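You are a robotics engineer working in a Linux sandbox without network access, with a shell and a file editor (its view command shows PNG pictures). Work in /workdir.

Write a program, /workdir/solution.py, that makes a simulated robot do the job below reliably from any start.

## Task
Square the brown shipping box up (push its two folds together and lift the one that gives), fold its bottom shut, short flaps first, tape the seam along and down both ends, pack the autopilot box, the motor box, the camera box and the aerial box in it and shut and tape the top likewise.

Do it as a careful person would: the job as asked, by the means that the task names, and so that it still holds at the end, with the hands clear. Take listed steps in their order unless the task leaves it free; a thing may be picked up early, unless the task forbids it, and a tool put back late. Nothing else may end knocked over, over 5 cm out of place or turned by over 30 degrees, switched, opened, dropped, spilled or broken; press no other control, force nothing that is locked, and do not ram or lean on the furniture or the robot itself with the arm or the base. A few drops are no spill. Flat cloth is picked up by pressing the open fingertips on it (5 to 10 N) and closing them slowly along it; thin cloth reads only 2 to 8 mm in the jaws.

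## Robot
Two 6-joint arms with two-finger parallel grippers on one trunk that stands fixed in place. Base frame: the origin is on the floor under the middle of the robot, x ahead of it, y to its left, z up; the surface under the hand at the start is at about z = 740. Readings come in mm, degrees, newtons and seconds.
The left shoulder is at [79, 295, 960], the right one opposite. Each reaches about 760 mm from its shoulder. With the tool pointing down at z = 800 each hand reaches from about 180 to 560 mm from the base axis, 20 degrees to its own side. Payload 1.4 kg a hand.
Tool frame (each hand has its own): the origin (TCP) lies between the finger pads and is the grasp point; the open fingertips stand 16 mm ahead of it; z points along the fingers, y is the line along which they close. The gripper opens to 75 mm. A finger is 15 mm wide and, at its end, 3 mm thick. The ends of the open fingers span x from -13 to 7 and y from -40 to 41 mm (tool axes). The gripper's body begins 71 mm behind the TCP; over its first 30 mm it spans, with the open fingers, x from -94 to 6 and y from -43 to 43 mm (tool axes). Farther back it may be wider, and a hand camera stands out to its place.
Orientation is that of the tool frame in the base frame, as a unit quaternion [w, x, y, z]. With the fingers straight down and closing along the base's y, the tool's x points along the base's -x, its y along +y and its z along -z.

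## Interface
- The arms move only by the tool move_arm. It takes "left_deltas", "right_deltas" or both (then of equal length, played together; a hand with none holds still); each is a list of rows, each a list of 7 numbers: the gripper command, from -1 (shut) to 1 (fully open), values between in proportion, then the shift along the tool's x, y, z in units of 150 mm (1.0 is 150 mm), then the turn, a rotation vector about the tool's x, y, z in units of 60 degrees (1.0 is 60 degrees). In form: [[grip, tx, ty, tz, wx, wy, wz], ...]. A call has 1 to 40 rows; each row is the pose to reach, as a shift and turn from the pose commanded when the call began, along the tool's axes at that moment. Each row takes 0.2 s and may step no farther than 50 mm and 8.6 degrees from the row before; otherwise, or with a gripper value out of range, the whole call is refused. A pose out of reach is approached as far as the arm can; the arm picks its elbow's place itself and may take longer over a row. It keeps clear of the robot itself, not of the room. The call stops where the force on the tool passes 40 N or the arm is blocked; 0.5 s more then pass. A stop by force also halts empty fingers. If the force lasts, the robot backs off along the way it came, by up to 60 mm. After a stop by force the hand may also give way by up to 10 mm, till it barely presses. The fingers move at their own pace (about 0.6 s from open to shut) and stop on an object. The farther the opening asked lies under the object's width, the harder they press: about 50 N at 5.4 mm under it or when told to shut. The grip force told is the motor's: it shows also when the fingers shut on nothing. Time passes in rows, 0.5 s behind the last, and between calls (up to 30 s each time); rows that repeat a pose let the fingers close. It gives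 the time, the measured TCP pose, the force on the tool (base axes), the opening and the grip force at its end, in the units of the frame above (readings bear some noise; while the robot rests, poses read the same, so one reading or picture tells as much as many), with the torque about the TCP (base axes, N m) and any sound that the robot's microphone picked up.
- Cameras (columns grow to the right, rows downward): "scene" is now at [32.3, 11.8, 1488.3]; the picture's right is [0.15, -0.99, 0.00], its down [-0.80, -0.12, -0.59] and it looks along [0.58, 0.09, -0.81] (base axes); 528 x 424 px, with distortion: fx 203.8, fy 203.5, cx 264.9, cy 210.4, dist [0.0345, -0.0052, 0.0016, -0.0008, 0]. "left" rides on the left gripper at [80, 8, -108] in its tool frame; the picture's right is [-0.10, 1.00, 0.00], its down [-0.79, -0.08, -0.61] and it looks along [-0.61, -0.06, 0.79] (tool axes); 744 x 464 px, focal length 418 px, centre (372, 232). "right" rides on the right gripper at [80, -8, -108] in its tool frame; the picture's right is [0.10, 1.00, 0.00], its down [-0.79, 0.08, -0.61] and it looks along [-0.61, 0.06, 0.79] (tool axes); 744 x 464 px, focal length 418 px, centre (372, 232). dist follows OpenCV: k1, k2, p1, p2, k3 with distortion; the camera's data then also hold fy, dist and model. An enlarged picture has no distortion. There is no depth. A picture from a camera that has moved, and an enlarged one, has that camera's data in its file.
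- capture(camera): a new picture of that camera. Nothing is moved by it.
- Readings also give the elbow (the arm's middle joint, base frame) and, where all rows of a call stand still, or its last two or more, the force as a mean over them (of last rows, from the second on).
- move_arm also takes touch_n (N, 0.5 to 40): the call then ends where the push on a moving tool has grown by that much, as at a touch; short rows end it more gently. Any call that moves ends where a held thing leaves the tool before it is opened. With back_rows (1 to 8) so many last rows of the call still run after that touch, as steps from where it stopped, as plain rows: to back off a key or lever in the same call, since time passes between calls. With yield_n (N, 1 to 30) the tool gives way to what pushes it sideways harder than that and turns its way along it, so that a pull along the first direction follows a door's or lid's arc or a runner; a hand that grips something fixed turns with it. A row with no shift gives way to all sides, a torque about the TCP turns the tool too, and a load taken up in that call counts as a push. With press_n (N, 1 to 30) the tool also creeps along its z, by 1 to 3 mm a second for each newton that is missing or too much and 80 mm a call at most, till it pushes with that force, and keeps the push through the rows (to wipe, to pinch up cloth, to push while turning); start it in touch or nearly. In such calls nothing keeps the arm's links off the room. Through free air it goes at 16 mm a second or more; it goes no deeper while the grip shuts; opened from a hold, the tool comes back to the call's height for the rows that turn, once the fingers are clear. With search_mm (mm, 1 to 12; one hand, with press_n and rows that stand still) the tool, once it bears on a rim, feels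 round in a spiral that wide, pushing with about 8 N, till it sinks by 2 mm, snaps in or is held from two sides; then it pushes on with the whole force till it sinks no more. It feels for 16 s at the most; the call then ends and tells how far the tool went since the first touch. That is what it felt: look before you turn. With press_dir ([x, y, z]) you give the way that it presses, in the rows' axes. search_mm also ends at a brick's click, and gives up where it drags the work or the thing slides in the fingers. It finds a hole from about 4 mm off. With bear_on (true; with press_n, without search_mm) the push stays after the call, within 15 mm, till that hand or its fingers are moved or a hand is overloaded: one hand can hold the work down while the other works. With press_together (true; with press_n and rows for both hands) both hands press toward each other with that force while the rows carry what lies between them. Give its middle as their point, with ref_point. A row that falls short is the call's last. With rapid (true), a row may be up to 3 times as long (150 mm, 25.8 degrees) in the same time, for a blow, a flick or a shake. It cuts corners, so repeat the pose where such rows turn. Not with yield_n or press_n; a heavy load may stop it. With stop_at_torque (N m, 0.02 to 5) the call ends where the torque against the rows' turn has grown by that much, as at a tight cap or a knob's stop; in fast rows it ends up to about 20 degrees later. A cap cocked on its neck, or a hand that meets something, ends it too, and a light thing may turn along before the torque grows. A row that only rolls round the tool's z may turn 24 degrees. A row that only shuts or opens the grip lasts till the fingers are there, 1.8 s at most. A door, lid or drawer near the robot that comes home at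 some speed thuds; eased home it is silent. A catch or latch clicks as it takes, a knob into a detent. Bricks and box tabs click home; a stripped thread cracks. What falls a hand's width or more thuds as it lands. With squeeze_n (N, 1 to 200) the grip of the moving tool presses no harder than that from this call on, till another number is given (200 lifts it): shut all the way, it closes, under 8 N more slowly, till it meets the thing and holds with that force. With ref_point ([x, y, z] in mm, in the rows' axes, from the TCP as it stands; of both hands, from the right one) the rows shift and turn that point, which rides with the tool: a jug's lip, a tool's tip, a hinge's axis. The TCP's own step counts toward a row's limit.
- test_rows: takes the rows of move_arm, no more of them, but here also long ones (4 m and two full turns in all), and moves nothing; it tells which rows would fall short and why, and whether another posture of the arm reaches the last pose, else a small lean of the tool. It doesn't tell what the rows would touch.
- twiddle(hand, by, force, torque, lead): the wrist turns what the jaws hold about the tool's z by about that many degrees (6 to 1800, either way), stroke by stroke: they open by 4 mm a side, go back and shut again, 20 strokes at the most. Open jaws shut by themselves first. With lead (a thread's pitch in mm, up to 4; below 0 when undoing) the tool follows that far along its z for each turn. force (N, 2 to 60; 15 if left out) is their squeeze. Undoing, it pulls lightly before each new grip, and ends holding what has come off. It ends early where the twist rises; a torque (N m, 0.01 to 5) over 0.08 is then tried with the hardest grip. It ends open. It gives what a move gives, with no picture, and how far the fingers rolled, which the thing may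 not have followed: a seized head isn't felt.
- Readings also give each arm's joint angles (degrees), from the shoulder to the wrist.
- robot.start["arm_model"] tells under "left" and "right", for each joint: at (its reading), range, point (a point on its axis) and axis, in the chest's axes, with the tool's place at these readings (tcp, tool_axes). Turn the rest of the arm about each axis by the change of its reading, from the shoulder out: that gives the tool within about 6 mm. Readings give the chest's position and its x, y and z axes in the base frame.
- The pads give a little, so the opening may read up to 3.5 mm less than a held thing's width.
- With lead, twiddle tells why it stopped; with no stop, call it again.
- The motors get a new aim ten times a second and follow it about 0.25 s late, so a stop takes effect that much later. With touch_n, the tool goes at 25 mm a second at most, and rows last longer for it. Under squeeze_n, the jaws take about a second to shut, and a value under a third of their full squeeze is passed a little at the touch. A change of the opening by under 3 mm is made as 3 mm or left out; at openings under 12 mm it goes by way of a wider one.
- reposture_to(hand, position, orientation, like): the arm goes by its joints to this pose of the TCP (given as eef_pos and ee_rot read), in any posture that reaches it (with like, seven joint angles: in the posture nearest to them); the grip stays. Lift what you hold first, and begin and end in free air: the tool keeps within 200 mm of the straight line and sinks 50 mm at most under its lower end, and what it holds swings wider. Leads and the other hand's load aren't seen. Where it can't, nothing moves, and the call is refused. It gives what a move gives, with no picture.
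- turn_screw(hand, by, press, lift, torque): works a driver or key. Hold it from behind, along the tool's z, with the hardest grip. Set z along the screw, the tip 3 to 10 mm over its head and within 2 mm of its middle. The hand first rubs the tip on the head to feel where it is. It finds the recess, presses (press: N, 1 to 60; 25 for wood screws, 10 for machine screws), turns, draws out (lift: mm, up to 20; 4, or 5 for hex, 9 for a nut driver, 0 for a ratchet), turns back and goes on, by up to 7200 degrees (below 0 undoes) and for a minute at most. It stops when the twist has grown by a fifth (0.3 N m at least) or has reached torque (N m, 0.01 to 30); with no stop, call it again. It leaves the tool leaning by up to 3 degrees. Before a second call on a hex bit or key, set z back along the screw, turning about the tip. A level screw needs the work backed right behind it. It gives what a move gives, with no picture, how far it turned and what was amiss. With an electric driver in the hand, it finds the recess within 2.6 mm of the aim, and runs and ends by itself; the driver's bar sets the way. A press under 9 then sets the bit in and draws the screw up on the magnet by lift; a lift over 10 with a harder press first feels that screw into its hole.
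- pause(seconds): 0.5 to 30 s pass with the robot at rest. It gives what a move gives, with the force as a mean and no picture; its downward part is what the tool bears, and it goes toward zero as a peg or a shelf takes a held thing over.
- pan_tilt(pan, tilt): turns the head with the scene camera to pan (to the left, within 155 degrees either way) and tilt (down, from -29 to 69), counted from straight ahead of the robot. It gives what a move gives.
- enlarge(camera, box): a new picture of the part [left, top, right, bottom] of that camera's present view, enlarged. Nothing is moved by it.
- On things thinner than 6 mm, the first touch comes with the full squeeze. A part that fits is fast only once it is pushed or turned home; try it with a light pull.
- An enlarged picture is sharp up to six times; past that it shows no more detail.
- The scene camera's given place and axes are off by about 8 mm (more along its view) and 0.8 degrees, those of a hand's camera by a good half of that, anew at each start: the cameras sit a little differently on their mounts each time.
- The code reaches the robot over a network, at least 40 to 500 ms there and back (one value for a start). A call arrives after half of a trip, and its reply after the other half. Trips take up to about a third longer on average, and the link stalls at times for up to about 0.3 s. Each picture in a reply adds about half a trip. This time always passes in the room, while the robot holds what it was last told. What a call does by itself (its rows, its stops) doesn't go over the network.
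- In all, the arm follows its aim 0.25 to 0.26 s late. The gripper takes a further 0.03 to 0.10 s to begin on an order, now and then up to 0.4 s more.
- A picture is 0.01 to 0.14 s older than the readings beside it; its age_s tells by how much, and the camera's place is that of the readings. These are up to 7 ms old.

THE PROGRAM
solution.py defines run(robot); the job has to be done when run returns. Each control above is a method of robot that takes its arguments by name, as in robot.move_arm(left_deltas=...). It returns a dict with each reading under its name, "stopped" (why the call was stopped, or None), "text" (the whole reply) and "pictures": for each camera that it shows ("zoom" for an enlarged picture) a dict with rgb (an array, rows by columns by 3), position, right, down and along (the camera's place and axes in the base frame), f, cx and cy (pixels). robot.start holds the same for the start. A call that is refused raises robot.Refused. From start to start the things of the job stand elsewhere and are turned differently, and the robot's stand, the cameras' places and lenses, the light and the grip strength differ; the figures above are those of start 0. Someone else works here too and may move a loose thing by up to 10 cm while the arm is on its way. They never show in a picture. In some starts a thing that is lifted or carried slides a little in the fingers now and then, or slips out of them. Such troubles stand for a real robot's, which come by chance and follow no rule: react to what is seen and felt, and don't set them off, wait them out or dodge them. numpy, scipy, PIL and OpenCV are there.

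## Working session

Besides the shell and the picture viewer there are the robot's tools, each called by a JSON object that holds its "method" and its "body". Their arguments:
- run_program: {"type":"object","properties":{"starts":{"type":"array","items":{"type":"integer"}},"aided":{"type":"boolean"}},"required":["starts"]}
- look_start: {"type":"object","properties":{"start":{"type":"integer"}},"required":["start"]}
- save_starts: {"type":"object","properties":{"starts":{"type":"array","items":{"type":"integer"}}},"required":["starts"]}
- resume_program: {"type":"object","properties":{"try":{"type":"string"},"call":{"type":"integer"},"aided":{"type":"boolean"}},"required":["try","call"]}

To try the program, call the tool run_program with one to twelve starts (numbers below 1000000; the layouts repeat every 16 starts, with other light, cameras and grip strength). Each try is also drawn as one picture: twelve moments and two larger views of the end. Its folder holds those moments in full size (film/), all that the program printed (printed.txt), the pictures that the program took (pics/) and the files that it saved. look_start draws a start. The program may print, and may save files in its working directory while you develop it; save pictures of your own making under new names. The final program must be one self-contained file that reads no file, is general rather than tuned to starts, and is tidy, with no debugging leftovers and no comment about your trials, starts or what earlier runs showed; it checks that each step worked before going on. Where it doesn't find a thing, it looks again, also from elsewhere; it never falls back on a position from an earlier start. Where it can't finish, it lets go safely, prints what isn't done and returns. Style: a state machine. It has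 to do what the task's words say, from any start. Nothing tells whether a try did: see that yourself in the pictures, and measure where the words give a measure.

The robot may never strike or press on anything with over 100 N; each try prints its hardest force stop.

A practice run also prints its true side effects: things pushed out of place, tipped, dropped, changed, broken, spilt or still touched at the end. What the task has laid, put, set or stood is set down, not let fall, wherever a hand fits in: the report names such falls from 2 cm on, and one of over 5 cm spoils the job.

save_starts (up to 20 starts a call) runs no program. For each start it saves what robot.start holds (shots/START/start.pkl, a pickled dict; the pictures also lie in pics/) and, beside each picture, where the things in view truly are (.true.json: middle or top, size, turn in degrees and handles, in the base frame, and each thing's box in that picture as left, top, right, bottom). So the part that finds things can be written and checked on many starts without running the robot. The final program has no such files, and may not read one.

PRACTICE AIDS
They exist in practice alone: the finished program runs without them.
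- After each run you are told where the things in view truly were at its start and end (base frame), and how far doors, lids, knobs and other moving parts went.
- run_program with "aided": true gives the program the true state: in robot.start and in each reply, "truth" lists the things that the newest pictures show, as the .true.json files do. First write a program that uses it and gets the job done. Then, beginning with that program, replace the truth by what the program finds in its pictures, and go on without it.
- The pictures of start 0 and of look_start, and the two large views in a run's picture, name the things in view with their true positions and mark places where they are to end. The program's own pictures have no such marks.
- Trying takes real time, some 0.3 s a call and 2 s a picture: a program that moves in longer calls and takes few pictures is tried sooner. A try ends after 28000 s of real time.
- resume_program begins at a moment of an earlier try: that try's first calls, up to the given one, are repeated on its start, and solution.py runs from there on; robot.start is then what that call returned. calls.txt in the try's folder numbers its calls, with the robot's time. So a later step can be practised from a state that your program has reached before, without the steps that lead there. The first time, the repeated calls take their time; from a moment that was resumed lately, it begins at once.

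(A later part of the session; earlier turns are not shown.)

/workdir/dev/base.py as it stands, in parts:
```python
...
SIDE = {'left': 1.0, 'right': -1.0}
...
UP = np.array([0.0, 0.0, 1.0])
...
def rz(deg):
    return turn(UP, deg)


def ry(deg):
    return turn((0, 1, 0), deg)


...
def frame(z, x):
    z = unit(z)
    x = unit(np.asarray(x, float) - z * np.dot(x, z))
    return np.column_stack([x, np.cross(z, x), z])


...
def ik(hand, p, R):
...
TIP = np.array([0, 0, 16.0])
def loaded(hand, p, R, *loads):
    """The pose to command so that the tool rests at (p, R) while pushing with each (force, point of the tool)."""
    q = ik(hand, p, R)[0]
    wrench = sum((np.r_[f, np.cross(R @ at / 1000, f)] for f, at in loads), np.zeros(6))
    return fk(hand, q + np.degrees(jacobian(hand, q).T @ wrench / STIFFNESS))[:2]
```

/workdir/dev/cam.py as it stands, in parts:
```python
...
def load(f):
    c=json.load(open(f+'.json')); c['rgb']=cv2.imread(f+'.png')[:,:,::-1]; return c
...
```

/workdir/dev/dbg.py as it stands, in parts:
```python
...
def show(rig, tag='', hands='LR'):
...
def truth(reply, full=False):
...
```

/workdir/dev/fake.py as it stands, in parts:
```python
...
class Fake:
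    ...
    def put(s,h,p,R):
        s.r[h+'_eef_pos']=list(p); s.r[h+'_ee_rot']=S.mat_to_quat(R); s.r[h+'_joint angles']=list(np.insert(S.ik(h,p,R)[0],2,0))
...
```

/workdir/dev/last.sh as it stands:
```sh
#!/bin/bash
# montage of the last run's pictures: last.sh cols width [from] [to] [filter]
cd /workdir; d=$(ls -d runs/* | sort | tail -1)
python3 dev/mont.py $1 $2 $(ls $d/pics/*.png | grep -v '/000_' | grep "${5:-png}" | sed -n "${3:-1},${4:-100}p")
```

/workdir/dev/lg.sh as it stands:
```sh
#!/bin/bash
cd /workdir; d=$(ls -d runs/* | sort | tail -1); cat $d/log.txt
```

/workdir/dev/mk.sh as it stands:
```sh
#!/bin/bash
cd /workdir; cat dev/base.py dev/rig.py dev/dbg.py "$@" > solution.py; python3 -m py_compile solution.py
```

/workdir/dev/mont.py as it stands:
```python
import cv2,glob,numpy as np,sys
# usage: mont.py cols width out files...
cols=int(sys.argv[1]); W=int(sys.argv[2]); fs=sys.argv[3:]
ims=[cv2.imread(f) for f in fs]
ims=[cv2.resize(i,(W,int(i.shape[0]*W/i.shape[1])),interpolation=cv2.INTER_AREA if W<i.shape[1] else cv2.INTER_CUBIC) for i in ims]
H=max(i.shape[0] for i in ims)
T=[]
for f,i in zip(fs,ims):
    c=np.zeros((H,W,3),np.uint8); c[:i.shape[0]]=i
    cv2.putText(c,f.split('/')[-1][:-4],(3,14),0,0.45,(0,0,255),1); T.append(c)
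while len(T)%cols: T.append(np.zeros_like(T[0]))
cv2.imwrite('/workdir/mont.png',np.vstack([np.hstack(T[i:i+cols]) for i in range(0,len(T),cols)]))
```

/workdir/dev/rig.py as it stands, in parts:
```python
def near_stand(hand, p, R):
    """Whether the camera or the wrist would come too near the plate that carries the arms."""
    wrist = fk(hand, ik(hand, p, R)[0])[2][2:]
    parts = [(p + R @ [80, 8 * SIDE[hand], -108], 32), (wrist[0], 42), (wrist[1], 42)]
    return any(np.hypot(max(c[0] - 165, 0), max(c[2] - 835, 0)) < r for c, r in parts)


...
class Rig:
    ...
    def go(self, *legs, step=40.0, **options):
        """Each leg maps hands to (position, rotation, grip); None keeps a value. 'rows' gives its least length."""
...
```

View /workdir/start0/pics/000_scene.png

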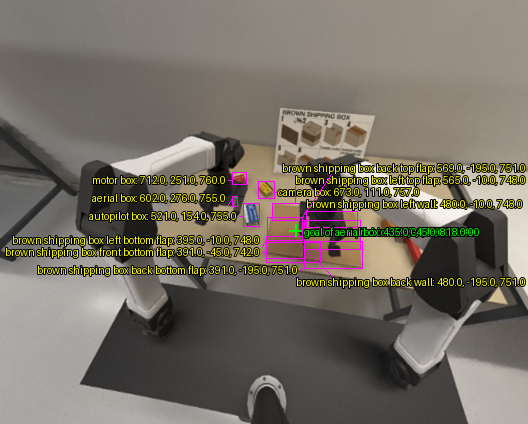

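```bash
cd /workdir && python3 -c "
import json
d=json.load(open('shots/3/pics/000_scene.true.json'))
for t in d['things']: print(t)
print({k:v for k,v in d.items() if k!='things'})
"; ls shots/3/pics; ls runs/024_start3 runs/024_start3/film; nproc; free -g
```

```text
{'name': 'brown shipping box', 'centre': [433.0, -64.0, 742.0], 'size': [220.0, 101.0, 4.0], 'yaw': -90.0, 'tilt': 0, 'foot_top_z': [740.0, 743.0]}
{'name': 'autopilot box', 'centre': [334.0, 151.0, 755.0], 'size': [95.0, 54.0, 30.0], 'yaw': 113.0, 'tilt': 0, 'foot_top_z': [740.0, 770.0], 'box': [208, 220, 236, 244]}
{'name': 'brown shipping box inside', 'top': [389.0, -64.0, 818.0], 'size': [208.0, 138.0], 'yaw': -90.0}
{'name': 'motor box', 'centre': [576.0, 230.0, 760.0], 'size': [55.0, 50.0, 40.0], 'yaw': 79.0, 'tilt': 0, 'foot_top_z': [740.0, 780.0], 'box': [199, 175, 216, 191]}
{'name': 'camera box', 'centre': [478.0, 144.0, 757.0], 'size': [65.0, 45.0, 35.0], 'yaw': 5.0, 'tilt': 0, 'foot_top_z': [740.0, 775.0], 'box': [220, 191, 232, 210]}
{'name': 'aerial box', 'centre': [615.0, 132.0, 755.0], 'size': [85.0, 36.0, 30.0], 'yaw': -86.0, 'tilt': 0, 'foot_top_z': [740.0, 770.0], 'box': [220, 170, 240, 182]}
{'name': 'brown shipping box front bottom flap', 'centre': [344.0, -64.0, 742.0], 'handles': [[315.0, -29.0, 742.0]], 'moves': 'turns', 'axis': [0.0, 1.0, 0.0], 'pivot': [383.0, -64.0, 742.0], 'now': 0.0, 'shut_open': [90.0, 0.0], 'box': [250, 220, 303, 239]}
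{'name': 'brown shipping box left bottom flap', 'centre': [348.0, -29.0, 748.0], 'handles': [[319.0, -53.0, 749.0]], 'moves': 'turns', 'axis': [0.0, -1.0, 0.03], 'pivot': [386.0, -29.0, 748.0], 'now': 0.0, 'shut_open': [90.0, 0.0], 'box': [250, 218, 285, 237]}
{'name': 'brown shipping box back bottom flap', 'centre': [344.0, -214.0, 751.0], 'handles': [[315.0, -250.0, 751.0]], 'moves': 'turns', 'axis': [0.0, -1.0, 0.0], 'pivot': [383.0, -214.0, 751.0], 'now': 0.0, 'shut_open': [90.0, 0.0], 'box': [285, 217, 341, 236]}
{'name': 'brown shipping box left wall', 'centre': [433.0, -29.0, 748.0], 'moves': 'turns', 'axis': [-1.0, 0.0, 0.0], 'pivot': [433.0, -104.0, 749.0], 'now': 2.0, 'shut_open': [90.0, 0.0], 'box': [248, 199, 285, 220]}
{'name': 'brown shipping box back wall', 'centre': [433.0, -214.0, 751.0], 'moves': 'turns', 'axis': [-1.0, 0.0, 0.0], 'pivot': [433.0, -324.0, 749.0], 'now': 178.0, 'shut_open': [90.0, 0.0], 'box': [283, 196, 338, 219]}
{'name': 'brown shipping box left top flap', 'centre': [518.0, -29.0, 748.0], 'handles': [[548.0, -29.0, 748.0]], 'moves': 'turns', 'axis': [0.0, 1.0, -0.03], 'pivot': [480.0, -29.0, 748.0], 'now': 0.0, 'shut_open': [90.0, 0.0], 'box': [249, 185, 282, 201]}
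{'name': 'brown shipping box front top flap', 'centre': [522.0, -64.0, 742.0], 'handles': [[552.0, -64.0, 742.0]], 'moves': 'turns', 'axis': [0.0, -1.0, 0.0], 'pivot': [484.0, -64.0, 742.0], 'now': 0.0, 'shut_open': [90.0, 0.0]}
{'name': 'brown shipping box back top flap', 'centre': [522.0, -214.0, 751.0], 'handles': [[552.0, -214.0, 751.0]], 'moves': 'turns', 'axis': [0.0, 1.0, 0.0], 'pivot': [484.0, -214.0, 751.0], 'now': 0.0, 'shut_open': [90.0, 0.0], 'box': [316, 182, 331, 196]}
{'time_s': 0.0}
000_left.json
000_left.png
000_left.true.json
000_right.json
000_right.png
000_right.true.json
000_scene.json
000_scene.png
000_scene.true.json
runs/024_start3:
calls.txt
film
film.png
log.jsonl
log.txt
pics
printed.txt
solution.py

runs/024_start3/film:
00_0s.png
01_7s.png
02_7s.png
03_15s.png
04_15s.png
05_22s.png
06_22s.png
07_27s.png
08_27s.png
09_33s.png
10_33s.png
11_37s.png
2
               total        used        free      shared  buff/cache   available
Mem:               3           0           3           0           0           3
Swap:              0           0           0
```

```bash
cd /workdir && cat dev/k2.py; sed -n 1,200p runs/024_start3/solution.py | sed -n '/^def run/,$p'; sed -n '/^def run/,$p' runs/024_start3/solution.py; cat runs/024_start3/log.txt | cut -c1-220
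```

```text
import sys; sys.path.insert(0,'dev')
from base import *
np.set_printoptions(precision=0, suppress=True, linewidth=170)
def clamp(hand,c,th,lean,cam,yaw=0):
    s=SIDE[hand]; n=rz(yaw)@np.array([0,-s,0.]); d=rz(yaw)@ry(th)@[1,0,0]
    z=n*np.cos(np.radians(lean))+d*np.sin(np.radians(lean))
    R=frame(z,d*cam)
    return c-n*112-R@TIP,R
for cam in (1,-1):
  for lean in (35,50):
    for th in (38,60):
      print(cam,lean,th,[ik('right',*clamp('right',np.array([433,y,800]),th,lean,cam))[0] for y in (0,-60,-130,-190)])
def run(robot):
    rig = Rig(robot); L, R = rig.hands
    def pic(tag):
        show(rig,tag); return truth(robot.enlarge(camera='scene', box=[185, 130, 345, 260]))
    B = rz(-90); c=np.array([433,-49,740.])
    def clamp(h,c,th,gap,f=0,lean=35,cam=1):
        n=B@[SIDE[h.name],0,0]; d=B@rz(90)@ry(th)@[1,0,0]
        Rr=frame(n*np.cos(np.radians(lean))+d*np.sin(np.radians(lean)),d*cam)
        return loaded(h.name,c-n*(112+gap)-Rr@TIP,Rr,(n*f,TIP))+(1,)
    def both(dx,z,th,f=6,gap=0): return {h:clamp(h,c+B@[0,dx,z],th,gap,f) for h in (L,R)}
    for h,v in both(0,75,34).items(): h.p,h.R,h.grip=v
    robot.capture(camera='left'); robot.capture(camera='right')
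    for dx,z,th in ((0,90,34),(0,105,34),(0,120,34),(-5,135,42),(-10,150,50),(-15,165,60),(-30,170,83)):
        rig.go(both(dx,z,th)); pic(str(z))
90 t=27.3 | L [425 78 829] e[ 10 25 -18] dq[-2 1 1 1 5 -0] F[-0 7 -2] w75 | R [ 429 -172 833] e[ 15 -19 -9] dq[-1 2 -0 -3 6 1] F[ 1 -6 -3] w75
   B[405.0, -46.0, 751.0] y-89.0 t5; back wall=95.1 back_t=-0.9 left wall=84.9 left_t=1.4 right wall=84.9 right_b=1.0 
105 t=28.6 | L [427 77 849] e[ 12 23 -13] dq[-2 1 1 0 5 -0] F[ 1 6 -2] w75 | R [ 430 -171 848] e[ 16 -18 -8] dq[-1 2 -0 -4 6 1] F[ 1 -6 -2] w75
   B[406.0, -42.0, 758.0] y-89.0 t9; back wall=103.0 back_t=-0.9 left wall=77.1 left_t=1.4 right wall=77.1 right_b=1.1 
120 t=30.1 | L [425 76 863] e[ 11 22 -14] dq[-2 1 1 1 4 -1] F[-0 5 -4] w75 | R [ 429 -168 866] e[ 15 -15 -5] dq[-1 2 -0 -4 5 1] F[ 1 -6 -2] w75
   B[405.0, -41.0, 767.0] y-89.0 t13; back wall=107.6 back_t=-0.9 left wall=72.4 left_t=1.4 right wall=72.4 right_b=1.1 
135 t=31.6 | L [416 64 884] e[ 4 10 -10] dq[-1 1 0 -0 2 -1] F[ 0 2 -4] w75 | R [ 416 -156 883] e[ 6 -2 -6] dq[ 0 2 1 -5 2 2] F[ 1 -1 -3] w75
   B[406.0, -35.0, 792.0] y-85.0 t27; back wall=125.7 back_t=-0.9 left wall=54.3 left_t=1.4 right wall=54.3 right_b=1.7 
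150 t=33.2 | L [407 58 903] e[-1 3 -8] dq[-0 1 1 -1 1 0] F[-1 1 -2] w75 | R [ 409 -153 896] e[ 2 1 -9] dq[ 1 1 1 -4 1 2] F[-3 -1 -2] w75
   B[405.0, -34.0, 796.0] y-86.0 t30; back wall=128.4 back_t=-0.9 left wall=51.6 left_t=1.4 right wall=51.6 right_b=1.5 
165 t=34.7 | L [404 57 918] e[-3 2 -9] dq[ 0 1 1 -0 1 -0] F[-0 0 -1] w75 | R [ 404 -153 913] e[-1 1 -9] dq[ 1 1 2 -3 1 2] F[ 0 -0 -3] w75
   B[403.0, -30.0, 797.0] y-87.0 t30; back wall=129.0 back_t=-0.9 left wall=51.0 left_t=1.4 right wall=51.0 right_b=1.4 
170 t=36.4 | L [395 56 932] e[-3 -0 -1] dq[ 0 -1 1 -0 0 -0] F[-4 1 -0] w75 | R [ 396 -151 927] e[-1 4 -2] dq[ 1 -1 2 -3 0 1] F[-4 2 -1] w75
   B[393.0, -6.0, 742.0] y-89.0 t0; back wall=110.6 back_t=-0.8 front_b=0.9 left wall=69.4 left_t=1.4 right wall=69.4 right_b=1.2 
```

```bash
cd /workdir && cat > dev/e4.py <<'EOF'

def run(robot):
    rig = Rig(robot); L, R = rig.hands
    robot.pan_tilt(pan=-15, tilt=58)
    def pic(tag):
        show(rig,tag); return truth(robot.enlarge(camera='scene', box=[145, 110, 385, 300]))
    T = truth(robot.start)
    B = rz(T['B']['yaw']); A = np.array(T['B']['centre'][:2]+[740.]) - B@[110,0,0]
    v=-4; tl=33; tr=-3; hr=2
    D = B@frame([0,0,-1],[0,-1,0])
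    RL = B@ry(-tl)@B.T@D; RR = B@ry(tr)@B.T@D
    dz = {L:0, R:0}
    def l(p, F=(0,0,0), RL=RL): return loaded('left', A+B@p-RL@TIP+UP*dz[L], RL, (B@np.array(F,float),TIP)) + (-1,)
    def r(p, F=(0,0,0), RR=RR): return loaded('right', A+B@p-RR@TIP+UP*dz[R], RR, (B@np.array(F,float),TIP)) + (-1,)
    def two(u,z,f,fu=0): return {L:l([30+u,0,z],[fu,0,-f]), R:r([290+u,0,z],[fu,0,-f],D)}
    rig.go(two(0,50,0),{**two(0,5,0),'step':15},{**two(0,5,5),'rows':2},{**two(70,5,5,2),'step':15},{**two(70,5,0),'rows':2},two(70,60,0))
    T = pic('dragged')
    B = rz(T['B']['yaw']); A = np.array(T['B']['centre'][:2]+[740.]) - B@[110,0,0]
    rig.go({L: l([-10,v,50]), R: r([388,v,50])}, {L: l([-10,v,15]), R: r([388,v,15])}, {L: l([-10,v,-3],[0,0,-6]), R: r([388,v,-3],[0,0,-5]), 'step':8})
    for h in (L,R): dz[h] = np.clip((h.pos+h.rot@TIP)[2]-740,-8,8)
    a = (B.T@(L.pos+L.rot@TIP-A))[0]
    def leg(f, h):
        return {L: l([a,v,0],[.7*f,0,-6-0.3*f]), R: r([a+376,v,h], [-f,0,0]), 'step':12}
    rig.go({R: r([388,v,hr+4])}, {R: r([a+376,v,hr+2], [-2,0,0]), 'step':8}, leg(4,hr+1), leg(8,hr))
    rig.go(leg(12,hr+14), leg(20,hr+14), leg(26,hr+14), {**leg(26,hr+16),'rows':3}); pic('open')
    def arc(th, f, left=True):
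        w = np.array([np.cos(np.radians(th)),0,np.sin(np.radians(th))]); n = np.array([-w[2],0,w[0]]); b=np.array([a+223,v,0])
        if th<=90: tip = b+150*w+[4,0,-np.interp(th,[10,90],[4,18])]; F=np.array([-f,0,0])
        else: tip = b+130*w-4*n; F=f*n
        d = {R: r(tip,F,B@ry(np.interp(th,[30,100],[-3,10]))@B.T@D), 'step':15}
        if left: d[L]=l([a,v,0],[.7*f,0,-min(6,f)-0.3*f])
        return d
    rig.go(arc(20,12),arc(35,8),arc(55,5),arc(75,3),arc(90,2)); pic('90')
    rig.go(arc(75,0),arc(60,0),arc(40,0),arc(25,0),{L:l([a-15,v,120])}); T=pic('rest')
    RP = rz(-15)@ry(-38)@frame([0,0,-1],[0,1,0])
    a = (B.T@(np.array(T['B']['centre'])-A))[0]-113; v0=(B.T@(np.array(T['B']['centre'])-A))[1]
    rig.go({L:l([a+20,v0-150,110],RL=RP),'swing':1},{L:l([a+90,v0-145,50],RL=RP)},{L:l([a+100,v0-112,15],RL=RP),'step':20},{L:l([a+100,v0-112,2],[0,0,-10],RP),'step':10}); pic('pin')
    for mx,hold in ((100,1),(100,25),(120,1),(140,1),(160,1)):
        rig.go(*[arc(th,2,False) for th in range(40,mx+1,20)],{R:(),'rows':hold}); pic('over')
        rig.go(*[arc(th,0,False) for th in range(mx-20,19,-20)]); pic('rest')
EOF
dev/mk.sh dev/e4.py && python3 dev/fake.py 3
```

```text
Traceback (most recent call last):
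  File "/workdir/dev/fake.py", line 26, in <module>
    S.run(Fake(int(sys.argv[1]) if len(sys.argv)>1 else 3)); print('dry ok')
    ~~~~~^^^^^^^^^^^^^^^^^^^^^^^^^^^^^^^^^^^^^^^^^^^^^^^^^^
  File "/workdir/solution.py", line 294, in run
    rig.go({L:l([a+20,v0-150,110],RL=RP),'swing':1},{L:l([a+90,v0-145,50],RL=RP)},{L:l([a+100,v0-112,15],RL=RP),'step':20},{L:l([a+100,v0-112,2],[0,0,-10],RP),'step':10}); pic('pin')
    ~~~~~~^^^^^^^^^^^^^^^^^^^^^^^^^^^^^^^^^^^^^^^^^^^^^^^^^^^^^^^^^^^^^^^^^^^^^^^^^^^^^^^^^^^^^^^^^^^^^^^^^^^^^^^^^^^^^^^^^^^^^^^^^^^^^^^^^^^^^^^^^^^^^^^^^^^^^^^^^^^^^^^^
  File "/workdir/solution.py", line 187, in go
    raise RuntimeError('REACH %s %s %s' % (h.name, np.round(p), np.round(ik(h.name, p, R)[0])))
RuntimeError: REACH left [289. -27. 716.] [ 69.  47. 113.   2. 115. -41.]
```

```bash
cd /workdir && sed -i 's/def two(u,z,f,fu=0): return {L:l(\[30+u,0,z\],\[fu,0,-f\]), R:r(\[290+u,0,z\],\[fu,0,-f\],D)}/def two(u,z,f,fu=0): return {L:l([30+u,u*.4,z],[fu,0,-f]), R:r([290+u,u*.4,z],[fu,0,-f],D)}/; s/RP = rz(-15)@ry(-38)/RP = rz(-25)@ry(-33)/' dev/e4.py && dev/mk.sh dev/e4.py && python3 - <<'EOF'
import json,re
EOF
sed -i "s/^        s.r\['truth'\]=.*/&/" dev/fake.py; python3 dev/fake.py 3 2>&1 | tail -1
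```

```text
dry ok
```

{"method": "run_program", "body": {"starts": [3], "aided": true}}

```text
start 3: the program ran to its end; ended at 91 s after 34 calls; force stops 0; side effects: spares carton front bottom is still touched; picture: runs/029_start3/film.png
truly, at the start (base frame, mm): brown shipping box middle [433.0, -64.0, 742.0], turned -90.0 degrees; autopilot box middle [334.0, 151.0, 755.0], turned 113.0 degrees; brown shipping box inside top [389.0, -64.0, 818.0], turned -90.0 degrees; motor box middle [576.0, 230.0, 760.0], turned 79.0 degrees; camera box middle [478.0, 144.0, 757.0], turned 5.0 degrees; aerial box middle [615.0, 132.0, 755.0], turned -86.0 degrees; brown shipping box front bottom flap middle [344.0, -64.0, 742.0], turned to 0.0 degrees (shut 90.0, open 0.0); brown shipping box left bottom flap middle [348.0, -29.0, 748.0], turned to 0.0 degrees (shut 90.0, open 0.0); brown shipping box back bottom flap middle [344.0, -214.0, 751.0], turned to 0.0 degrees (shut 90.0, open 0.0); brown shipping box left wall middle [433.0, -29.0, 748.0], turned to 2.0 degrees (shut 90.0, open 0.0); brown shipping box back wall middle [433.0, -214.0, 751.0], turned to 178.0 degrees (shut 90.0, open 0.0); brown shipping box left top flap middle [518.0, -29.0, 748.0], turned to 0.0 degrees (shut 90.0, open 0.0); brown shipping box front top flap middle [522.0, -64.0, 742.0], turned to 0.0 degrees (shut 90.0, open 0.0); brown shipping box back top flap middle [522.0, -214.0, 751.0], turned to 0.0 degrees (shut 90.0, open 0.0)
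truly, at the end (base frame, mm): brown shipping box middle [455.0, -103.0, 742.0], turned -89.0 degrees; autopilot box middle [334.0, 151.0, 755.0], turned 113.0 degrees; motor box middle [576.0, 230.0, 760.0], turned 79.0 degrees; camera box middle [478.0, 144.0, 757.0], turned 5.0 degrees; aerial box middle [615.0, 132.0, 755.0], turned -86.0 degrees; brown shipping box front bottom flap middle [367.0, -104.0, 742.0], turned to -0.1 degrees (shut 90.0, open 0.0); brown shipping box left bottom flap middle [369.0, 7.0, 819.0], turned to 0.0 degrees (shut 90.0, open 0.0); red tape gun middle [525.0, -444.0, 769.0], turned 3.0 degrees; brown shipping box right wall middle [457.0, -216.0, 819.0], turned to 89.4 degrees (shut 90.0, open 0.0); brown shipping box back bottom flap middle [367.0, -106.0, 895.0], turned to 0.0 degrees (shut 90.0, open 0.0); brown shipping box right bottom flap middle [372.0, -217.0, 818.0], turned to -0.0 degrees (shut 90.0, open 0.0); brown shipping box left wall middle [454.0, 8.0, 819.0], turned to 89.4 degrees (shut 90.0, open 0.0); brown shipping box right top flap middle [542.0, -215.0, 818.0], turned to 0.1 degrees (shut 90.0, open 0.0); brown shipping box back wall middle [456.0, -105.0, 895.0], turned to 90.6 degrees (shut 90.0, open 0.0); brown shipping box front top flap middle [544.0, -102.0, 742.0], turned to 0.1 degrees (shut 90.0, open 0.0); brown shipping box left top flap middle [539.0, 9.0, 819.0], turned to 0.0 degrees (shut 90.0, open 0.0)
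truly, parts that move: brown shipping box front bottom flap turns from 90 (shut) to 0 (open) degrees: 0 at the start, -0.1 to 0.1 on the way, -0.1 at the end; brown shipping box left bottom flap turns from 90 (shut) to 0 (open) degrees: 0 at the start, 0 to 0 on the way, 0 at the end; brown shipping box back bottom flap turns from 90 (shut) to 0 (open) degrees: 0 at the start, 0 to 0 on the way, 0 at the end; brown shipping box left wall turns from 90 (shut) to 0 (open) degrees: 2 at the start, 2 to 135 on the way, 89.4 at the end; brown shipping box back wall turns from 90 (shut) to 0 (open) degrees: 178 at the start, 45 to 178 on the way, 90.6 at the end; brown shipping box left top flap turns from 90 (shut) to 0 (open) degrees: 0 at the start, 0 to 0 on the way, 0 at the end; brown shipping box front top flap turns from 90 (shut) to 0 (open) degrees: 0 at the start, 0 to 0.1 on the way, 0.1 at the end; brown shipping box back top flap turns from 90 (shut) to 0 (open) degrees: 0 at the start, 0 to 0 on the way, 0 at the end
```

```bash
cd /workdir && dev/lg.sh | cut -c1-250; dev/last.sh 4 400
```

```text
   B[433.0, -64.0, 742.0] y-90.0 t0; back wall=178.0 left wall=2.0 
dragged t=6.5 | L [458 -42 801] e[ -3  3 -12] dq[-0 1 0 0 -0 -0] F[ 0 0 -2] w0 | R [ 459 -312 810] e[-2 2 -6] dq[-0 1 -0 0 -1 0] F[-0 0 -0] w0
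   B[452.0, -121.0, 742.0] y-90.0 t0; back wall=178.0 left wall=2.0 
open t=15.5 | L [444  8 756] e[18 45 17] dq[-5 -3 -0 8 4 -2] F[-2 19 14] w0 | R [ 447 -356 770] e[ 21 -115 -15] dq[-7 -0 -1 -5 23 -6] F[ 1 -23  1] w0
   B[453.0, -103.0, 742.0] y-90.0 t0; back wall=172.5 left wall=7.5 
90 t=20.1 | L [446 13 756] e[2 1 9] dq[-0 -1 -0 1 -1 -0] F[-4 3 4] w0 | R [ 447 -226 894] e[ -1 -11  5] dq[-1 -1 0 1 2 -1] F[-4 -3 1] w0
   B[453.0, -105.0, 743.0] y-90.0 t1; back wall=90.6 left wall=89.4 right wall=89.4 
rest t=24.9 | L [446 28 866] e[-2 1 -8] dq[ 0 1 -0 0 0 -0] F[ 0 -1 -2] w0 | R [ 449 -357 818] e[1 1 5] dq[-0 -1 -0 1 -0 0] F[0 1 1] w0
   B[454.0, -104.0, 742.0] y-90.0 t0; back wall=146.8 left wall=33.2 
pin t=32.2 | L [325 -82 760] e[ 20 -26 46] dq[ 0 -5 -2 -1 4 -1] F[-3 3 14] w0 | R [ 448 -358 817] e[0 1 5] dq[-0 -1 -0 1 -0 0] F[-0 1 0] w0
   B[454.0, -104.0, 742.0] y-90.0 t0; back wall=147.0 left wall=33.0 
over t=36.7 | L [326 -82 760] e[ 20 -26 47] dq[ 1 -4 -2 -1 5 -1] F[-3 2 14] w0 | R [ 444 -199 885] e[ -4 -11  1] dq[-1 -0 0 1 2 -1] F[-3 -2 -0] w0
   B[454.0, -104.0, 742.0] y-90.0 t0; back wall=79.6 left wall=100.4 right wall=100.4 
rest t=41.1 | L [326 -82 760] e[ 21 -26 47] dq[ 1 -4 -2 -2 5 -1] F[-4 3 13] w0 | R [ 450 -356 805] e[2 2 4] dq[ 0 -1 -0 0 -0 0] F[1 1 0] w0
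   B[454.0, -104.0, 742.0] y-90.0 t0; back wall=137.8 left wall=42.2 
over t=51.2 | L [326 -82 760] e[ 21 -26 46] dq[ 1 -4 -2 -2 5 -1] F[-2 4 14] w0 | R [ 445 -200 884] e[ -3 -11 -0] dq[-1 -0 0 1 2 -1] F[-1 -2 -1] w0
   B[455.0, -103.0, 742.0] y-89.0 t0; back wall=79.6 left wall=100.4 right wall=100.4 
rest t=55.5 | L [326 -82 760] e[ 21 -26 46] dq[ 1 -4 -2 -2 5 -1] F[-2 3 14] w0 | R [ 450 -356 807] e[1 3 6] dq[ 0 -1 -0 1 -0 1] F[ 0 -0 1] w0
   B[455.0, -103.0, 742.0] y-89.0 t0; back wall=130.2 left wall=49.8 
over t=60.6 | L [326 -82 760] e[ 21 -26 46] dq[ 1 -4 -2 -2 5 -1] F[-3 2 14] w0 | R [ 447 -156 872] e[-2 -9 3] dq[-1 -1 0 1 1 -1] F[-3 -2 -0] w0
   B[455.0, -103.0, 742.0] y-89.0 t0; back wall=59.0 left wall=121.0 right wall=121.0 
rest t=65.8 | L [326 -82 760] e[ 21 -27 46] dq[ 1 -4 -2 -2 5 -1] F[-4 3 13] w0 | R [ 451 -356 806] e[3 2 5] dq[ 0 -1 -1 0 -0 0] F[1 0 1] w0
   B[455.0, -103.0, 742.0] y-89.0 t0; back wall=117.1 left wall=62.9 
over t=71.5 | L [326 -82 760] e[ 21 -26 47] dq[ 1 -4 -2 -2 5 -1] F[-4 2 13] w0 | R [ 445 -130 852] e[ -3 -16 14] dq[-1 -2 0 3 1 -1] F[-4 -5 4] w0
   B[455.0, -103.0, 742.0] y-89.0 t0; back wall=45.0 left wall=135.0 right wall=135.0 
rest t=77.4 | L [326 -82 760] e[ 21 -26 47] dq[ 1 -4 -2 -2 5 -1] F[-3 2 14] w0 | R [ 449 -356 805] e[1 2 4] dq[ 0 -0 -1 1 -0 0] F[-1 0 1] w0
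   B[455.0, -103.0, 742.0] y-89.0 t0; back wall=98.0 left wall=82.0 right wall=82.0 
over t=83.8 | L [327 -82 760] e[ 22 -26 46] dq[ 1 -4 -2 -2 5 -1] F[-2 2 13] w0 | R [ 445 -127 853] e[ -2 -33 54] dq[-3 -6 -2 9 2 -2] F[ -5 -13 22] w0
   B[455.0, -103.0, 742.0] y-89.0 t0; back wall=45.0 left wall=135.0 right wall=135.0 
rest t=90.6 | L [327 -82 760] e[ 22 -26 47] dq[ 1 -4 -2 -2 5 -1] F[-3 2 14] w0 | R [ 451 -356 806] e[3 2 5] dq[ 0 -1 -1 0 -0 0] F[2 1 1] w0
   B[455.0, -103.0, 742.0] y-89.0 t0; back wall=90.6 left wall=89.4 right wall=89.4 
```

View /workdir/mont.png

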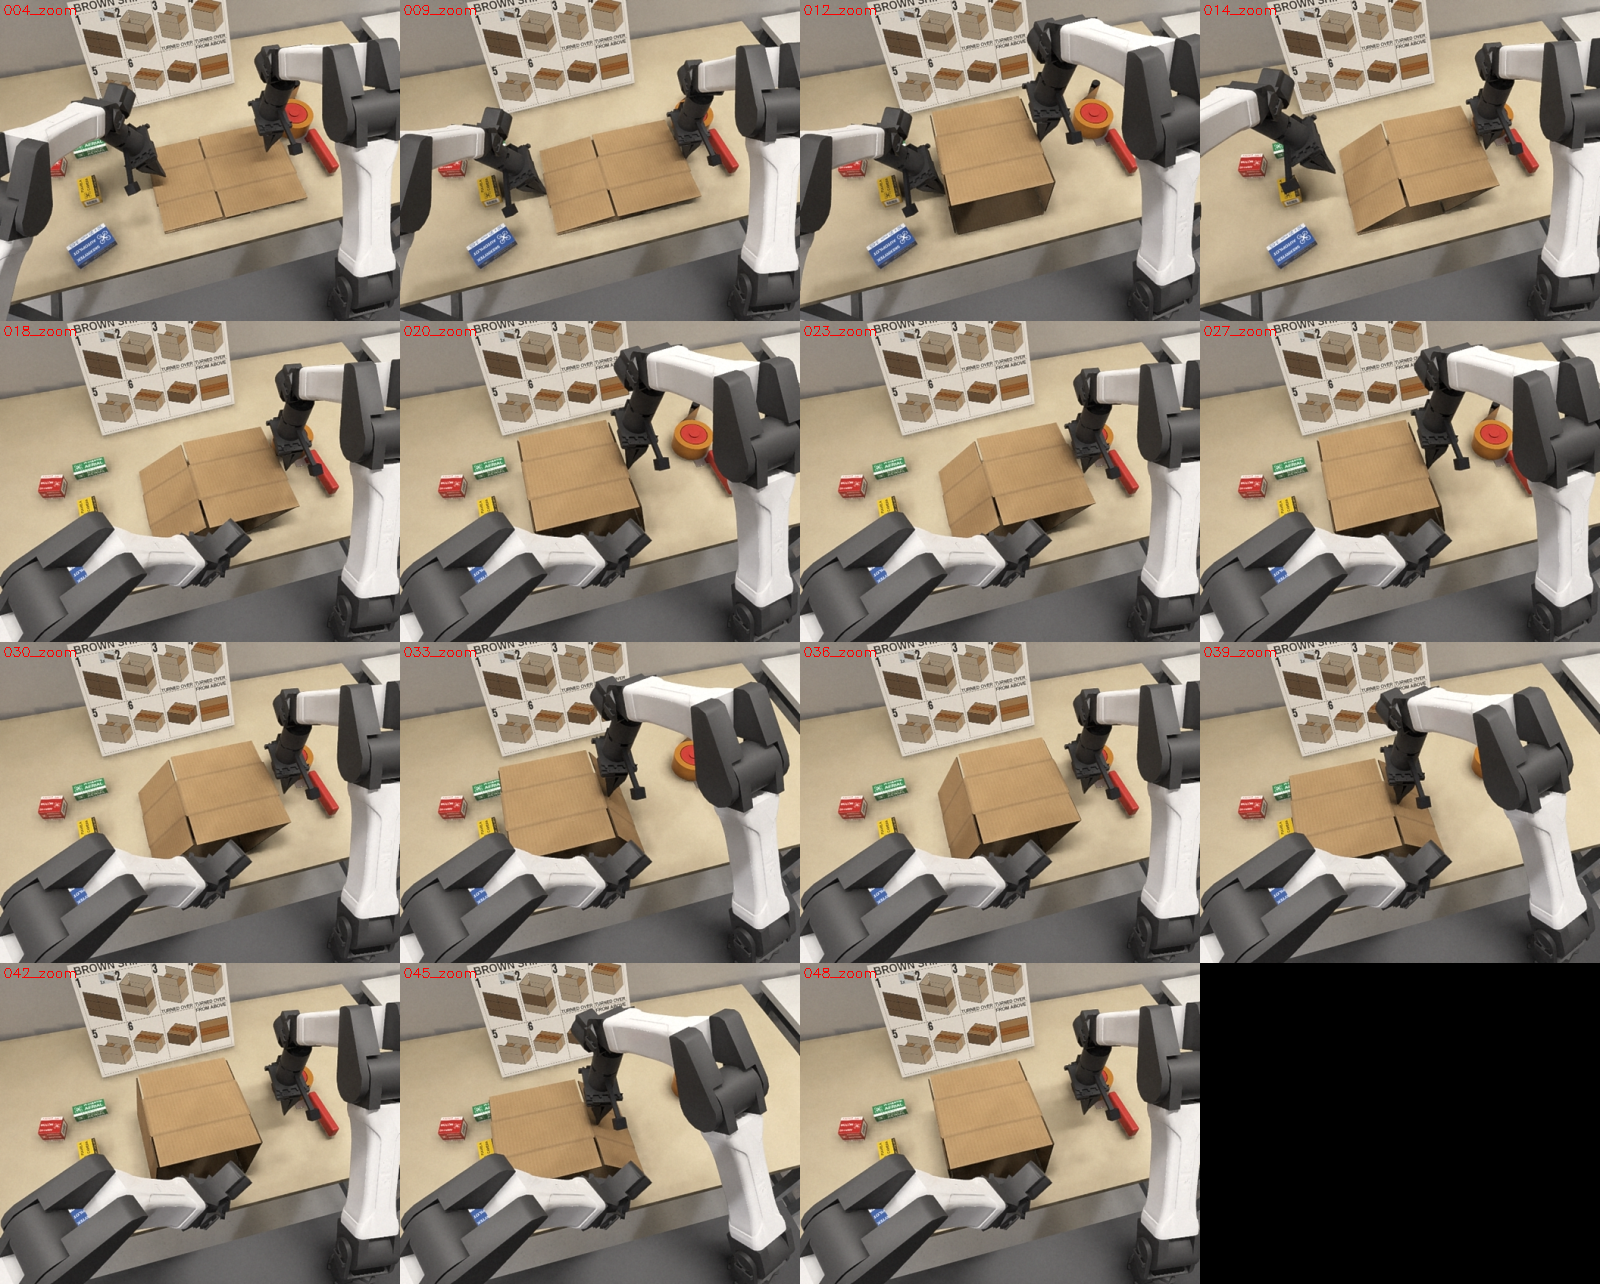

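```bash
cd /workdir
tail -5 runs/029_start3/calls.txt | cut -c1-200
cat > dev/e5.py <<'EOF'

def run(robot):
    rig = Rig(robot); L, R = rig.hands
    def pic(tag):
        show(rig,tag); return truth(robot.enlarge(camera='scene', box=[145, 110, 385, 300]))
    L.p = L.pos+[-20,26,-47]; L.R = rz(-25)@ry(-33)@frame([0,0,-1],[0,1,0])
    B = rz(-89); c=np.array([455,-103,740.])
    def clamp(h,c,th,gap,f=0,lean=35,cam=1):
        n=B@[SIDE[h.name],0,0]; d=B@rz(90)@ry(th)@[1,0,0]
        Rr=frame(n*np.cos(np.radians(lean))+d*np.sin(np.radians(lean)),d*cam)
        return loaded(h.name,c-n*(112+gap)-Rr@TIP,Rr,(n*f,TIP))+(1,)
    def both(dx,dy,z,th,f=8,gap=0): return {h:clamp(h,c+B@[-dy,dx,z],th,gap,f,lean=35 if h is L else np.interp(dy,[0,60],[48,38])) for h in (L,R)}
    rig.go({L:(L.pos+[-15,15,25],L.R)},{L:(np.array([290,0,830.]),L.R)},{L:(np.array([300,90,860.]),L.R)})
    rig.go({**both(0,0,130,34,0,40),'swing':1},both(0,0,80,34,0,30)); pic('near')
    rig.go({**both(0,0,80,34,0,0),'step':15},{**both(0,0,80,34),'rows':3}); pic('clamp')
    rig.go({**both(0,10,125,34),'step':20}); pic('lift')
    rig.go(both(-15,30,165,55),both(-30,50,175,80)); pic('mid')
    rig.go(both(-45,60,170,100),both(-60,60,145,124)); pic('turned')
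    rig.go({**both(-60,60,124,124),'step':8}); pic('down')
    rig.go({**both(-60,60,124,124,0),'rows':3},{**both(-60,60,124,124,0,30),'step':15}); pic('free')
EOF
dev/mk.sh dev/e5.py; cat > /tmp/f.py <<'EOF'
import sys; sys.path.insert(0,'/workdir/dev')
from fake import *
f=Fake(3)
f.put('left',np.array([327,-82,760.]),S.rz(-25)@S.ry(-33)@S.frame([0,0,-1],[0,1,0])); f.put('right',np.array([451,-356,806.]),S.frame([0,0,-1],[-1,0,0]))
f.start=dict(f.r); S.run(f); print('ok')
EOF
python3 /tmp/f.py 2>&1 | tail -4 | cut -c1-200
```

```text
30 77.7 s enlarge
31 83.8 s move_arm
32 84.0 s enlarge
33 90.6 s move_arm
34 90.9 s enlarge
    ~~~~~~^^^^^^^^^^^^^^^^^^^^^^^^^^^^^^^^^^^^^^^^^^^
  File "/workdir/solution.py", line 187, in go
    raise RuntimeError('REACH %s %s %s' % (h.name, np.round(p), np.round(ik(h.name, p, R)[0])))
RuntimeError: REACH right [ 404. -141.  904.] [  6.  48.  71.  91.  30. -86.]
```

```bash
cd /workdir && cat > dev/k3.py <<'EOF'
import sys; sys.path.insert(0,'dev')
from base import *
from rig import near_stand
np.set_printoptions(precision=0, suppress=True, linewidth=200)
def clamp(hand,c,th,lean,f=8):
    s=SIDE[hand]; n=np.array([0,-s,0.]); d=ry(th)@[1,0,0]
    R=frame(n*np.cos(np.radians(lean))+d*np.sin(np.radians(lean)),d)
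    p=c-n*112-R@TIP
    a=ik(hand,p,R)[1]; b=loaded(hand,p,R,(n*f,TIP))
    return min(a,ik(hand,*b)[1])-50*near_stand(hand,p,R)
for th,z in ((20,820),(30,820),(30,870),(70,915),(110,870),(110,900),(120,870),(120,900)):
  print('th',th,'z',z)
  for x in (380,420,460,500):
    print('  x',x,*[' y%d L%s R%s'%(y,*[np.array([clamp(h,np.array([x,y,z]),th,l) for l in (25,35,45,55)]).astype(int) for h in ('left','right')]) for y in (0,-50,-110)])
EOF
python3 dev/k3.py
```

```text
th 20 z 820Traceback (most recent call last):
  File "/workdir/dev/k3.py", line 14, in <module>
    print('  x',x,*[' y%d L%s R%s'%(y,*[np.array([clamp(h,np.array([x,y,z]),th,l) for l in (25,35,45,55)]).astype(int) for h in ('left','right')]) for y in (0,-50,-110)])
                                                  ~~~~~^^^^^^^^^^^^^^^^^^^^^^^^^^
  File "/workdir/dev/k3.py", line 10, in clamp
    return min(a,ik(hand,*b)[1])-50*near_stand(hand,p,R)
                                    ~~~~~~~~~~^^^^^^^^^^
  File "/workdir/dev/rig.py", line 3, in near_stand
    wrist = fk(hand, ik(hand, p, R)[0])[2][2:]
            ^^
NameError: name 'fk' is not defined
```

```bash
cd /workdir && sed -i 's/^from rig import near_stand/exec(open("dev\/rig.py").read())/' dev/k3.py && python3 dev/k3.py
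```

```text
th 20 z 820
  x 380  y0 L[-23 -27 -28 -23] R[-23 -27 -28 -23]  y-50 L[-23 -23 -19 -12] R[-13 -25 -32 -32]  y-110 L[-17 -14  -8   0] R[ -9  -2 -23 -34]
  x 420  y0 L[-10 -14 -14 -11] R[-10 -14 -14 -11]  y-50 L[-11 -12  -9  -4] R[ -2 -10 -15 -16]  y-110 L[-8 -6 -1  4] R[  1   4  -8 -16]
  x 460  y0 L[ 0 -3 -4 -2] R[ 0 -3 -4 -2]  y-50 L[-2 -2 -1  2] R[ 7  0 -4 -5]  y-110 L[ 0  1  4 10] R[ 6 12  1 -3]
  x 500  y0 L[8 5 4 5] R[8 5 4 5]  y-50 L[6 6 6 9] R[15  9  5  4]  y-110 L[ 8  9 11 15] R[ 7 18 10  5]
th 30 z 820
  x 380  y0 L[-4 -6 -3  2] R[-4 -6 -3  2]  y-50 L[-8 -5  0  9] R[11  1 -2 -1]  y-110 L[-5  0  8 18] R[-13  10   3   0]
  x 420  y0 L[ 6  5  6 11] R[ 6  5  6 11]  y-50 L[ 2  4  8 15] R[16 12  9  9]  y-110 L[ 3  7 14 21] R[-3 15 12  9]
  x 460  y0 L[15 14 15 18] R[15 14 15 18]  y-50 L[11 13 16 21] R[16 21 18 17]  y-110 L[11 15 20 26] R[ 2 17 22 18]
  x 500  y0 L[23 22 23 25] R[23 22 23 25]  y-50 L[19 20 23 27] R[16 28 25 25]  y-110 L[19 22 26 31] R[ 6 19 25 27]
th 30 z 870
  x 380  y0 L[11  7  6  8] R[11  7  6  8]  y-50 L[ 8 12 12 15] R[11  6  3  3]  y-110 L[ 8 15 22 26] R[-13  10   4   1]
  x 420  y0 L[20 16 15 16] R[20 16 15 16]  y-50 L[15 19 20 22] R[16 15 12 11]  y-110 L[15 20 27 32] R[-3 15 13 10]
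  x 460  y0 L[24 26 24 24] R[24 26 24 24]  y-50 L[22 25 28 30] R[16 25 21 20]  y-110 L[21 26 31 38] R[ 2 17 22 19]
  x 500  y0 L[23 34 33 33] R[23 34 33 33]  y-50 L[29 31 34 38] R[16 28 31 29]  y-110 L[28 31 36 41] R[ 6 19 25 28]
th 70 z 915
  x 380  y0 L[21 33 44 49] R[21 33 44 49]  y-50 L[28 39 48 53] R[17 27 38 44]  y-110 L[37 47 54 61] R[-5 11 22 30]
  x 420  y0 L[21 32 43 50] R[21 32 43 50]  y-50 L[26 37 48 57] R[17 27 37 42]  y-110 L[34 44 54 64] R[-1 13 22 30]
  x 460  y0 L[20 31 42 48] R[20 31 42 48]  y-50 L[25 36 47 55] R[17 27 36 40]  y-110 L[32 42 52 61] R[ 1 15 23 29]
  x 500  y0 L[20 30 41 46] R[20 30 41 46]  y-50 L[24 35 45 52] R[17 27 35 39]  y-110 L[30 40 50 57] R[ 4 16 24 29]
th 110 z 870
  x 380  y0 L[16 24 26 21] R[16 24 26 21]  y-50 L[17 25 33 25] R[18 20 19 16]  y-110 L[21 27 34 28] R[ 1  6  9 10]
  x 420  y0 L[16 24 19 14] R[16 24 19 14]  y-50 L[17 24 26 17] R[13 14 12 10]  y-110 L[20 27 32 18] R[-3  1  3  4]
  x 460  y0 L[16 17 10  3] R[16 17 10  3]  y-50 L[16 24 16  5] R[6 6 4 0]  y-110 L[19 26 20 -2] R[-10  -6  -4  -4]
  x 500  y0 L[ 12   4  -5 -20] R[ 12   4  -5 -20]  y-50 L[ 16  14  -9 -29] R[ -4  -5 -12 -18]  y-110 L[ 18  18 -19 -44] R[-26 -24 -24 -23]
th 110 z 900
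  x 380  y0 L[16 24 20 15] R[16 24 20 15]  y-50 L[17 25 28 19] R[13 14 13 10]  y-110 L[21 27 34 21] R[-4  0  3  4]
  x 420  y0 L[16 19 14  7] R[16 19 14  7]  y-50 L[17 24 20 10] R[8 8 6 4]  y-110 L[20 27 26 11] R[-8 -4 -2 -1]
  x 460  y0 L[16 11  4 -3] R[16 11  4 -3]  y-50 L[16 21  9 -3] R[ 1  0 -1 -6]  y-110 L[ 19  26  13 -17] R[-16 -12 -10 -11]
  x 500  y0 L[  6  -2 -15 -29] R[  6  -2 -15 -29]  y-50 L[ 16   7 -18 -38] R[-10 -13 -21 -25]  y-110 L[ 18  11 -28 -53] R[-35 -30 -27 -26]
th 120 z 870
  x 380  y0 L[15 18 13  7] R[15 18 13  7]  y-50 L[15 22 20 10] R[8 8 6 3]  y-110 L[18 23 27 12] R[-7 -3 -2 -2]
  x 420  y0 L[15 10  4 -2] R[15 10  4 -2]  y-50 L[14 21 10 -1] R[ 1  0 -2 -5]  y-110 L[17 23 15 -3] R[-13 -11 -10 -10]
  x 460  y0 L[  6   0 -10 -22] R[  6   0 -10 -22]  y-50 L[ 14   9  -6 -25] R[ -8 -10 -15 -26]  y-110 L[ 16  19 -14 -41] R[-24 -23 -25 -31]
  x 500  y0 L[-10 -22 -39 -55] R[-10 -22 -39 -55]  y-50 L[  8 -21 -43 -63] R[-27 -27 -39 -51]  y-110 L[ 15 -23 -52 -78] R[-38 -36 -43 -51]
th 120 z 900
  x 380  y0 L[15 13  7  1] R[15 13  7  1]  y-50 L[15 22 14  4] R[ 2  2  0 -2]  y-110 L[18 23 21  6] R[-12  -9  -7  -7]
  x 420  y0 L[11  5 -1 -9] R[11  5 -1 -9]  y-50 L[14 15  4 -8] R[ -3  -4  -7 -12]  y-110 L[ 17  23   9 -14] R[-18 -16 -16 -16]
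  x 460  y0 L[  1  -6 -20 -25] R[  1  -6 -20 -25]  y-50 L[ 14   2 -17 -33] R[-13 -16 -25 -29]  y-110 L[ 16  13 -22 -49] R[-30 -30 -36 -34]
  x 500  y0 L[-20 -29 -46 -63] R[-20 -29 -46 -63]  y-50 L[  1 -27 -50 -71] R[-31 -33 -46 -58]  y-110 L[ 15 -30 -60 -86] R[-41 -42 -50 -58]
```

```bash
cd /workdir && cat > dev/e5.py <<'EOF'

def run(robot):
    rig = Rig(robot); L, R = rig.hands
    def pic(tag):
        show(rig,tag); return truth(robot.enlarge(camera='scene', box=[145, 110, 385, 300]))
    L.p = L.pos+[-20,26,-47]; L.R = rz(-25)@ry(-33)@frame([0,0,-1],[0,1,0])
    B = rz(-89); c=np.array([455,-103,740.])
    def clamp(h,c,th,gap,f=0,lean=35,cam=1):
        n=B@[SIDE[h.name],0,0]; d=B@rz(90)@ry(th)@[1,0,0]
        Rr=frame(n*np.cos(np.radians(lean))+d*np.sin(np.radians(lean)),d*cam)
        return loaded(h.name,c-n*(112+gap)-Rr@TIP,Rr,(n*f,TIP))+(1,)
    def both(dx,dy,z,th,f=8,gap=0): return {h:clamp(h,c+B@[-dy,dx,z],th,gap,f,lean=35 if h is L else np.interp(dy,[0,60],[42,35])) for h in (L,R)}
    rig.go({L:(L.pos+[-15,15,25],L.R)},{L:(np.array([290,0,830.]),L.R)},{L:(np.array([300,90,860.]),L.R)})
    rig.go({**both(0,0,130,28,0,30),'swing':1},both(0,0,80,28,0,25)); pic('near')
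    rig.go({**both(0,0,80,28,0,0),'step':15},{**both(0,0,80,28),'rows':3}); pic('clamp')
    rig.go({**both(0,15,125,28),'step':20}); pic('lift')
    rig.go(both(-15,45,165,50),both(-35,70,172,75)); pic('mid')
    rig.go(both(-50,80,168,98),both(-60,80,145,118)); pic('turned')
    rig.go({**both(-60,80,124,118),'step':8}); pic('down')
    rig.go({**both(-60,80,124,118,0),'rows':3},{**both(-60,80,124,118,0,25),'step':15}); pic('free')
EOF
dev/mk.sh dev/e5.py; python3 /tmp/f.py 2>&1 | tail -1 | cut -c1-200
```

```text
ok
```

{"method": "resume_program", "body": {"try": "029_start3", "call": 34, "aided": true}}

```text
start 3: the program ran to its end; ended at 112 s after 15 calls; force stops 0; side effects: spares carton right bottom is still touched; picture: runs/030_start3/film.png
truly, at the start (base frame, mm): brown shipping box middle [433.0, -64.0, 742.0], turned -90.0 degrees; autopilot box middle [334.0, 151.0, 755.0], turned 113.0 degrees; brown shipping box inside top [389.0, -64.0, 818.0], turned -90.0 degrees; motor box middle [576.0, 230.0, 760.0], turned 79.0 degrees; camera box middle [478.0, 144.0, 757.0], turned 5.0 degrees; aerial box middle [615.0, 132.0, 755.0], turned -86.0 degrees; brown shipping box front bottom flap middle [344.0, -64.0, 742.0], turned to 0.0 degrees (shut 90.0, open 0.0); brown shipping box left bottom flap middle [348.0, -29.0, 748.0], turned to 0.0 degrees (shut 90.0, open 0.0); brown shipping box back bottom flap middle [344.0, -214.0, 751.0], turned to 0.0 degrees (shut 90.0, open 0.0); brown shipping box left wall middle [433.0, -29.0, 748.0], turned to 2.0 degrees (shut 90.0, open 0.0); brown shipping box back wall middle [433.0, -214.0, 751.0], turned to 178.0 degrees (shut 90.0, open 0.0); brown shipping box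 left top flap middle [518.0, -29.0, 748.0], turned to 0.0 degrees (shut 90.0, open 0.0); brown shipping box front top flap middle [522.0, -64.0, 742.0], turned to 0.0 degrees (shut 90.0, open 0.0); brown shipping box back top flap middle [522.0, -214.0, 751.0], turned to 0.0 degrees (shut 90.0, open 0.0)
truly, at the end (base frame, mm): brown shipping box middle [497.0, -44.0, 792.0], turned -76.0 degrees; autopilot box middle [334.0, 151.0, 755.0], turned 113.0 degrees; motor box middle [576.0, 230.0, 760.0], turned 79.0 degrees; camera box middle [474.0, 150.0, 757.0], turned 13.0 degrees; aerial box middle [615.0, 132.0, 755.0], turned -85.0 degrees; brown shipping box right bottom flap middle [442.0, -158.0, 920.0], turned to 1.0 degrees (shut 90.0, open 0.0); brown shipping box left bottom flap middle [393.0, 36.0, 824.0], turned to 1.0 degrees (shut 90.0, open 0.0); brown shipping box left wall middle [475.0, 56.0, 820.0], turned to 64.1 degrees (shut 90.0, open 0.0); brown shipping box front bottom flap middle [411.0, -64.0, 795.0], turned to -0.5 degrees (shut 90.0, open 0.0); brown shipping box right wall middle [525.0, -140.0, 916.0], turned to 64.1 degrees (shut 90.0, open 0.0); brown shipping box back bottom flap middle [417.0, -60.0, 949.0], turned to -1.1 degrees (shut 90.0, open 0.0); brown shipping box left top flap middle [558.0, 76.0, 817.0], turned to -1.4 degrees (shut 90.0, open 0.0); brown shipping box back wall middle [503.0, -41.0, 945.0], turned to 115.9 degrees (shut 90.0, open 0.0); brown shipping box back top flap middle [590.0, -21.0, 941.0], turned to 0.0 degrees (shut 90.0, open 0.0); brown shipping box right top flap middle [608.0, -121.0, 913.0], turned to 0.0 degrees (shut 90.0, open 0.0); brown shipping box front top flap middle [583.0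, -23.0, 789.0], turned to 1.6 degrees (shut 90.0, open 0.0)
truly, parts that move: brown shipping box front bottom flap turns from 90 (shut) to 0 (open) degrees: 0 at the start, -0.7 to 0.3 on the way, -0.5 at the end; brown shipping box left bottom flap turns from 90 (shut) to 0 (open) degrees: 0 at the start, 0 to 8.9 on the way, 1 at the end; brown shipping box back bottom flap turns from 90 (shut) to 0 (open) degrees: 0 at the start, -2.8 to 0 on the way, -1.1 at the end; brown shipping box left wall turns from 90 (shut) to 0 (open) degrees: 2 at the start, 2 to 135 on the way, 64.1 at the end; brown shipping box back wall turns from 90 (shut) to 0 (open) degrees: 178 at the start, 45 to 178 on the way, 115.9 at the end; brown shipping box left top flap turns from 90 (shut) to 0 (open) degrees: 0 at the start, -1.4 to 0 on the way, -1.4 at the end; brown shipping box front top flap turns from 90 (shut) to 0 (open) degrees: 0 at the start, 0 to 3.1 on the way, 1.6 at the end; brown shipping box back top flap turns from 90 (shut) to 0 (open) degrees: 0 at the start, 0 to 0 on the way, 0 at the end
```

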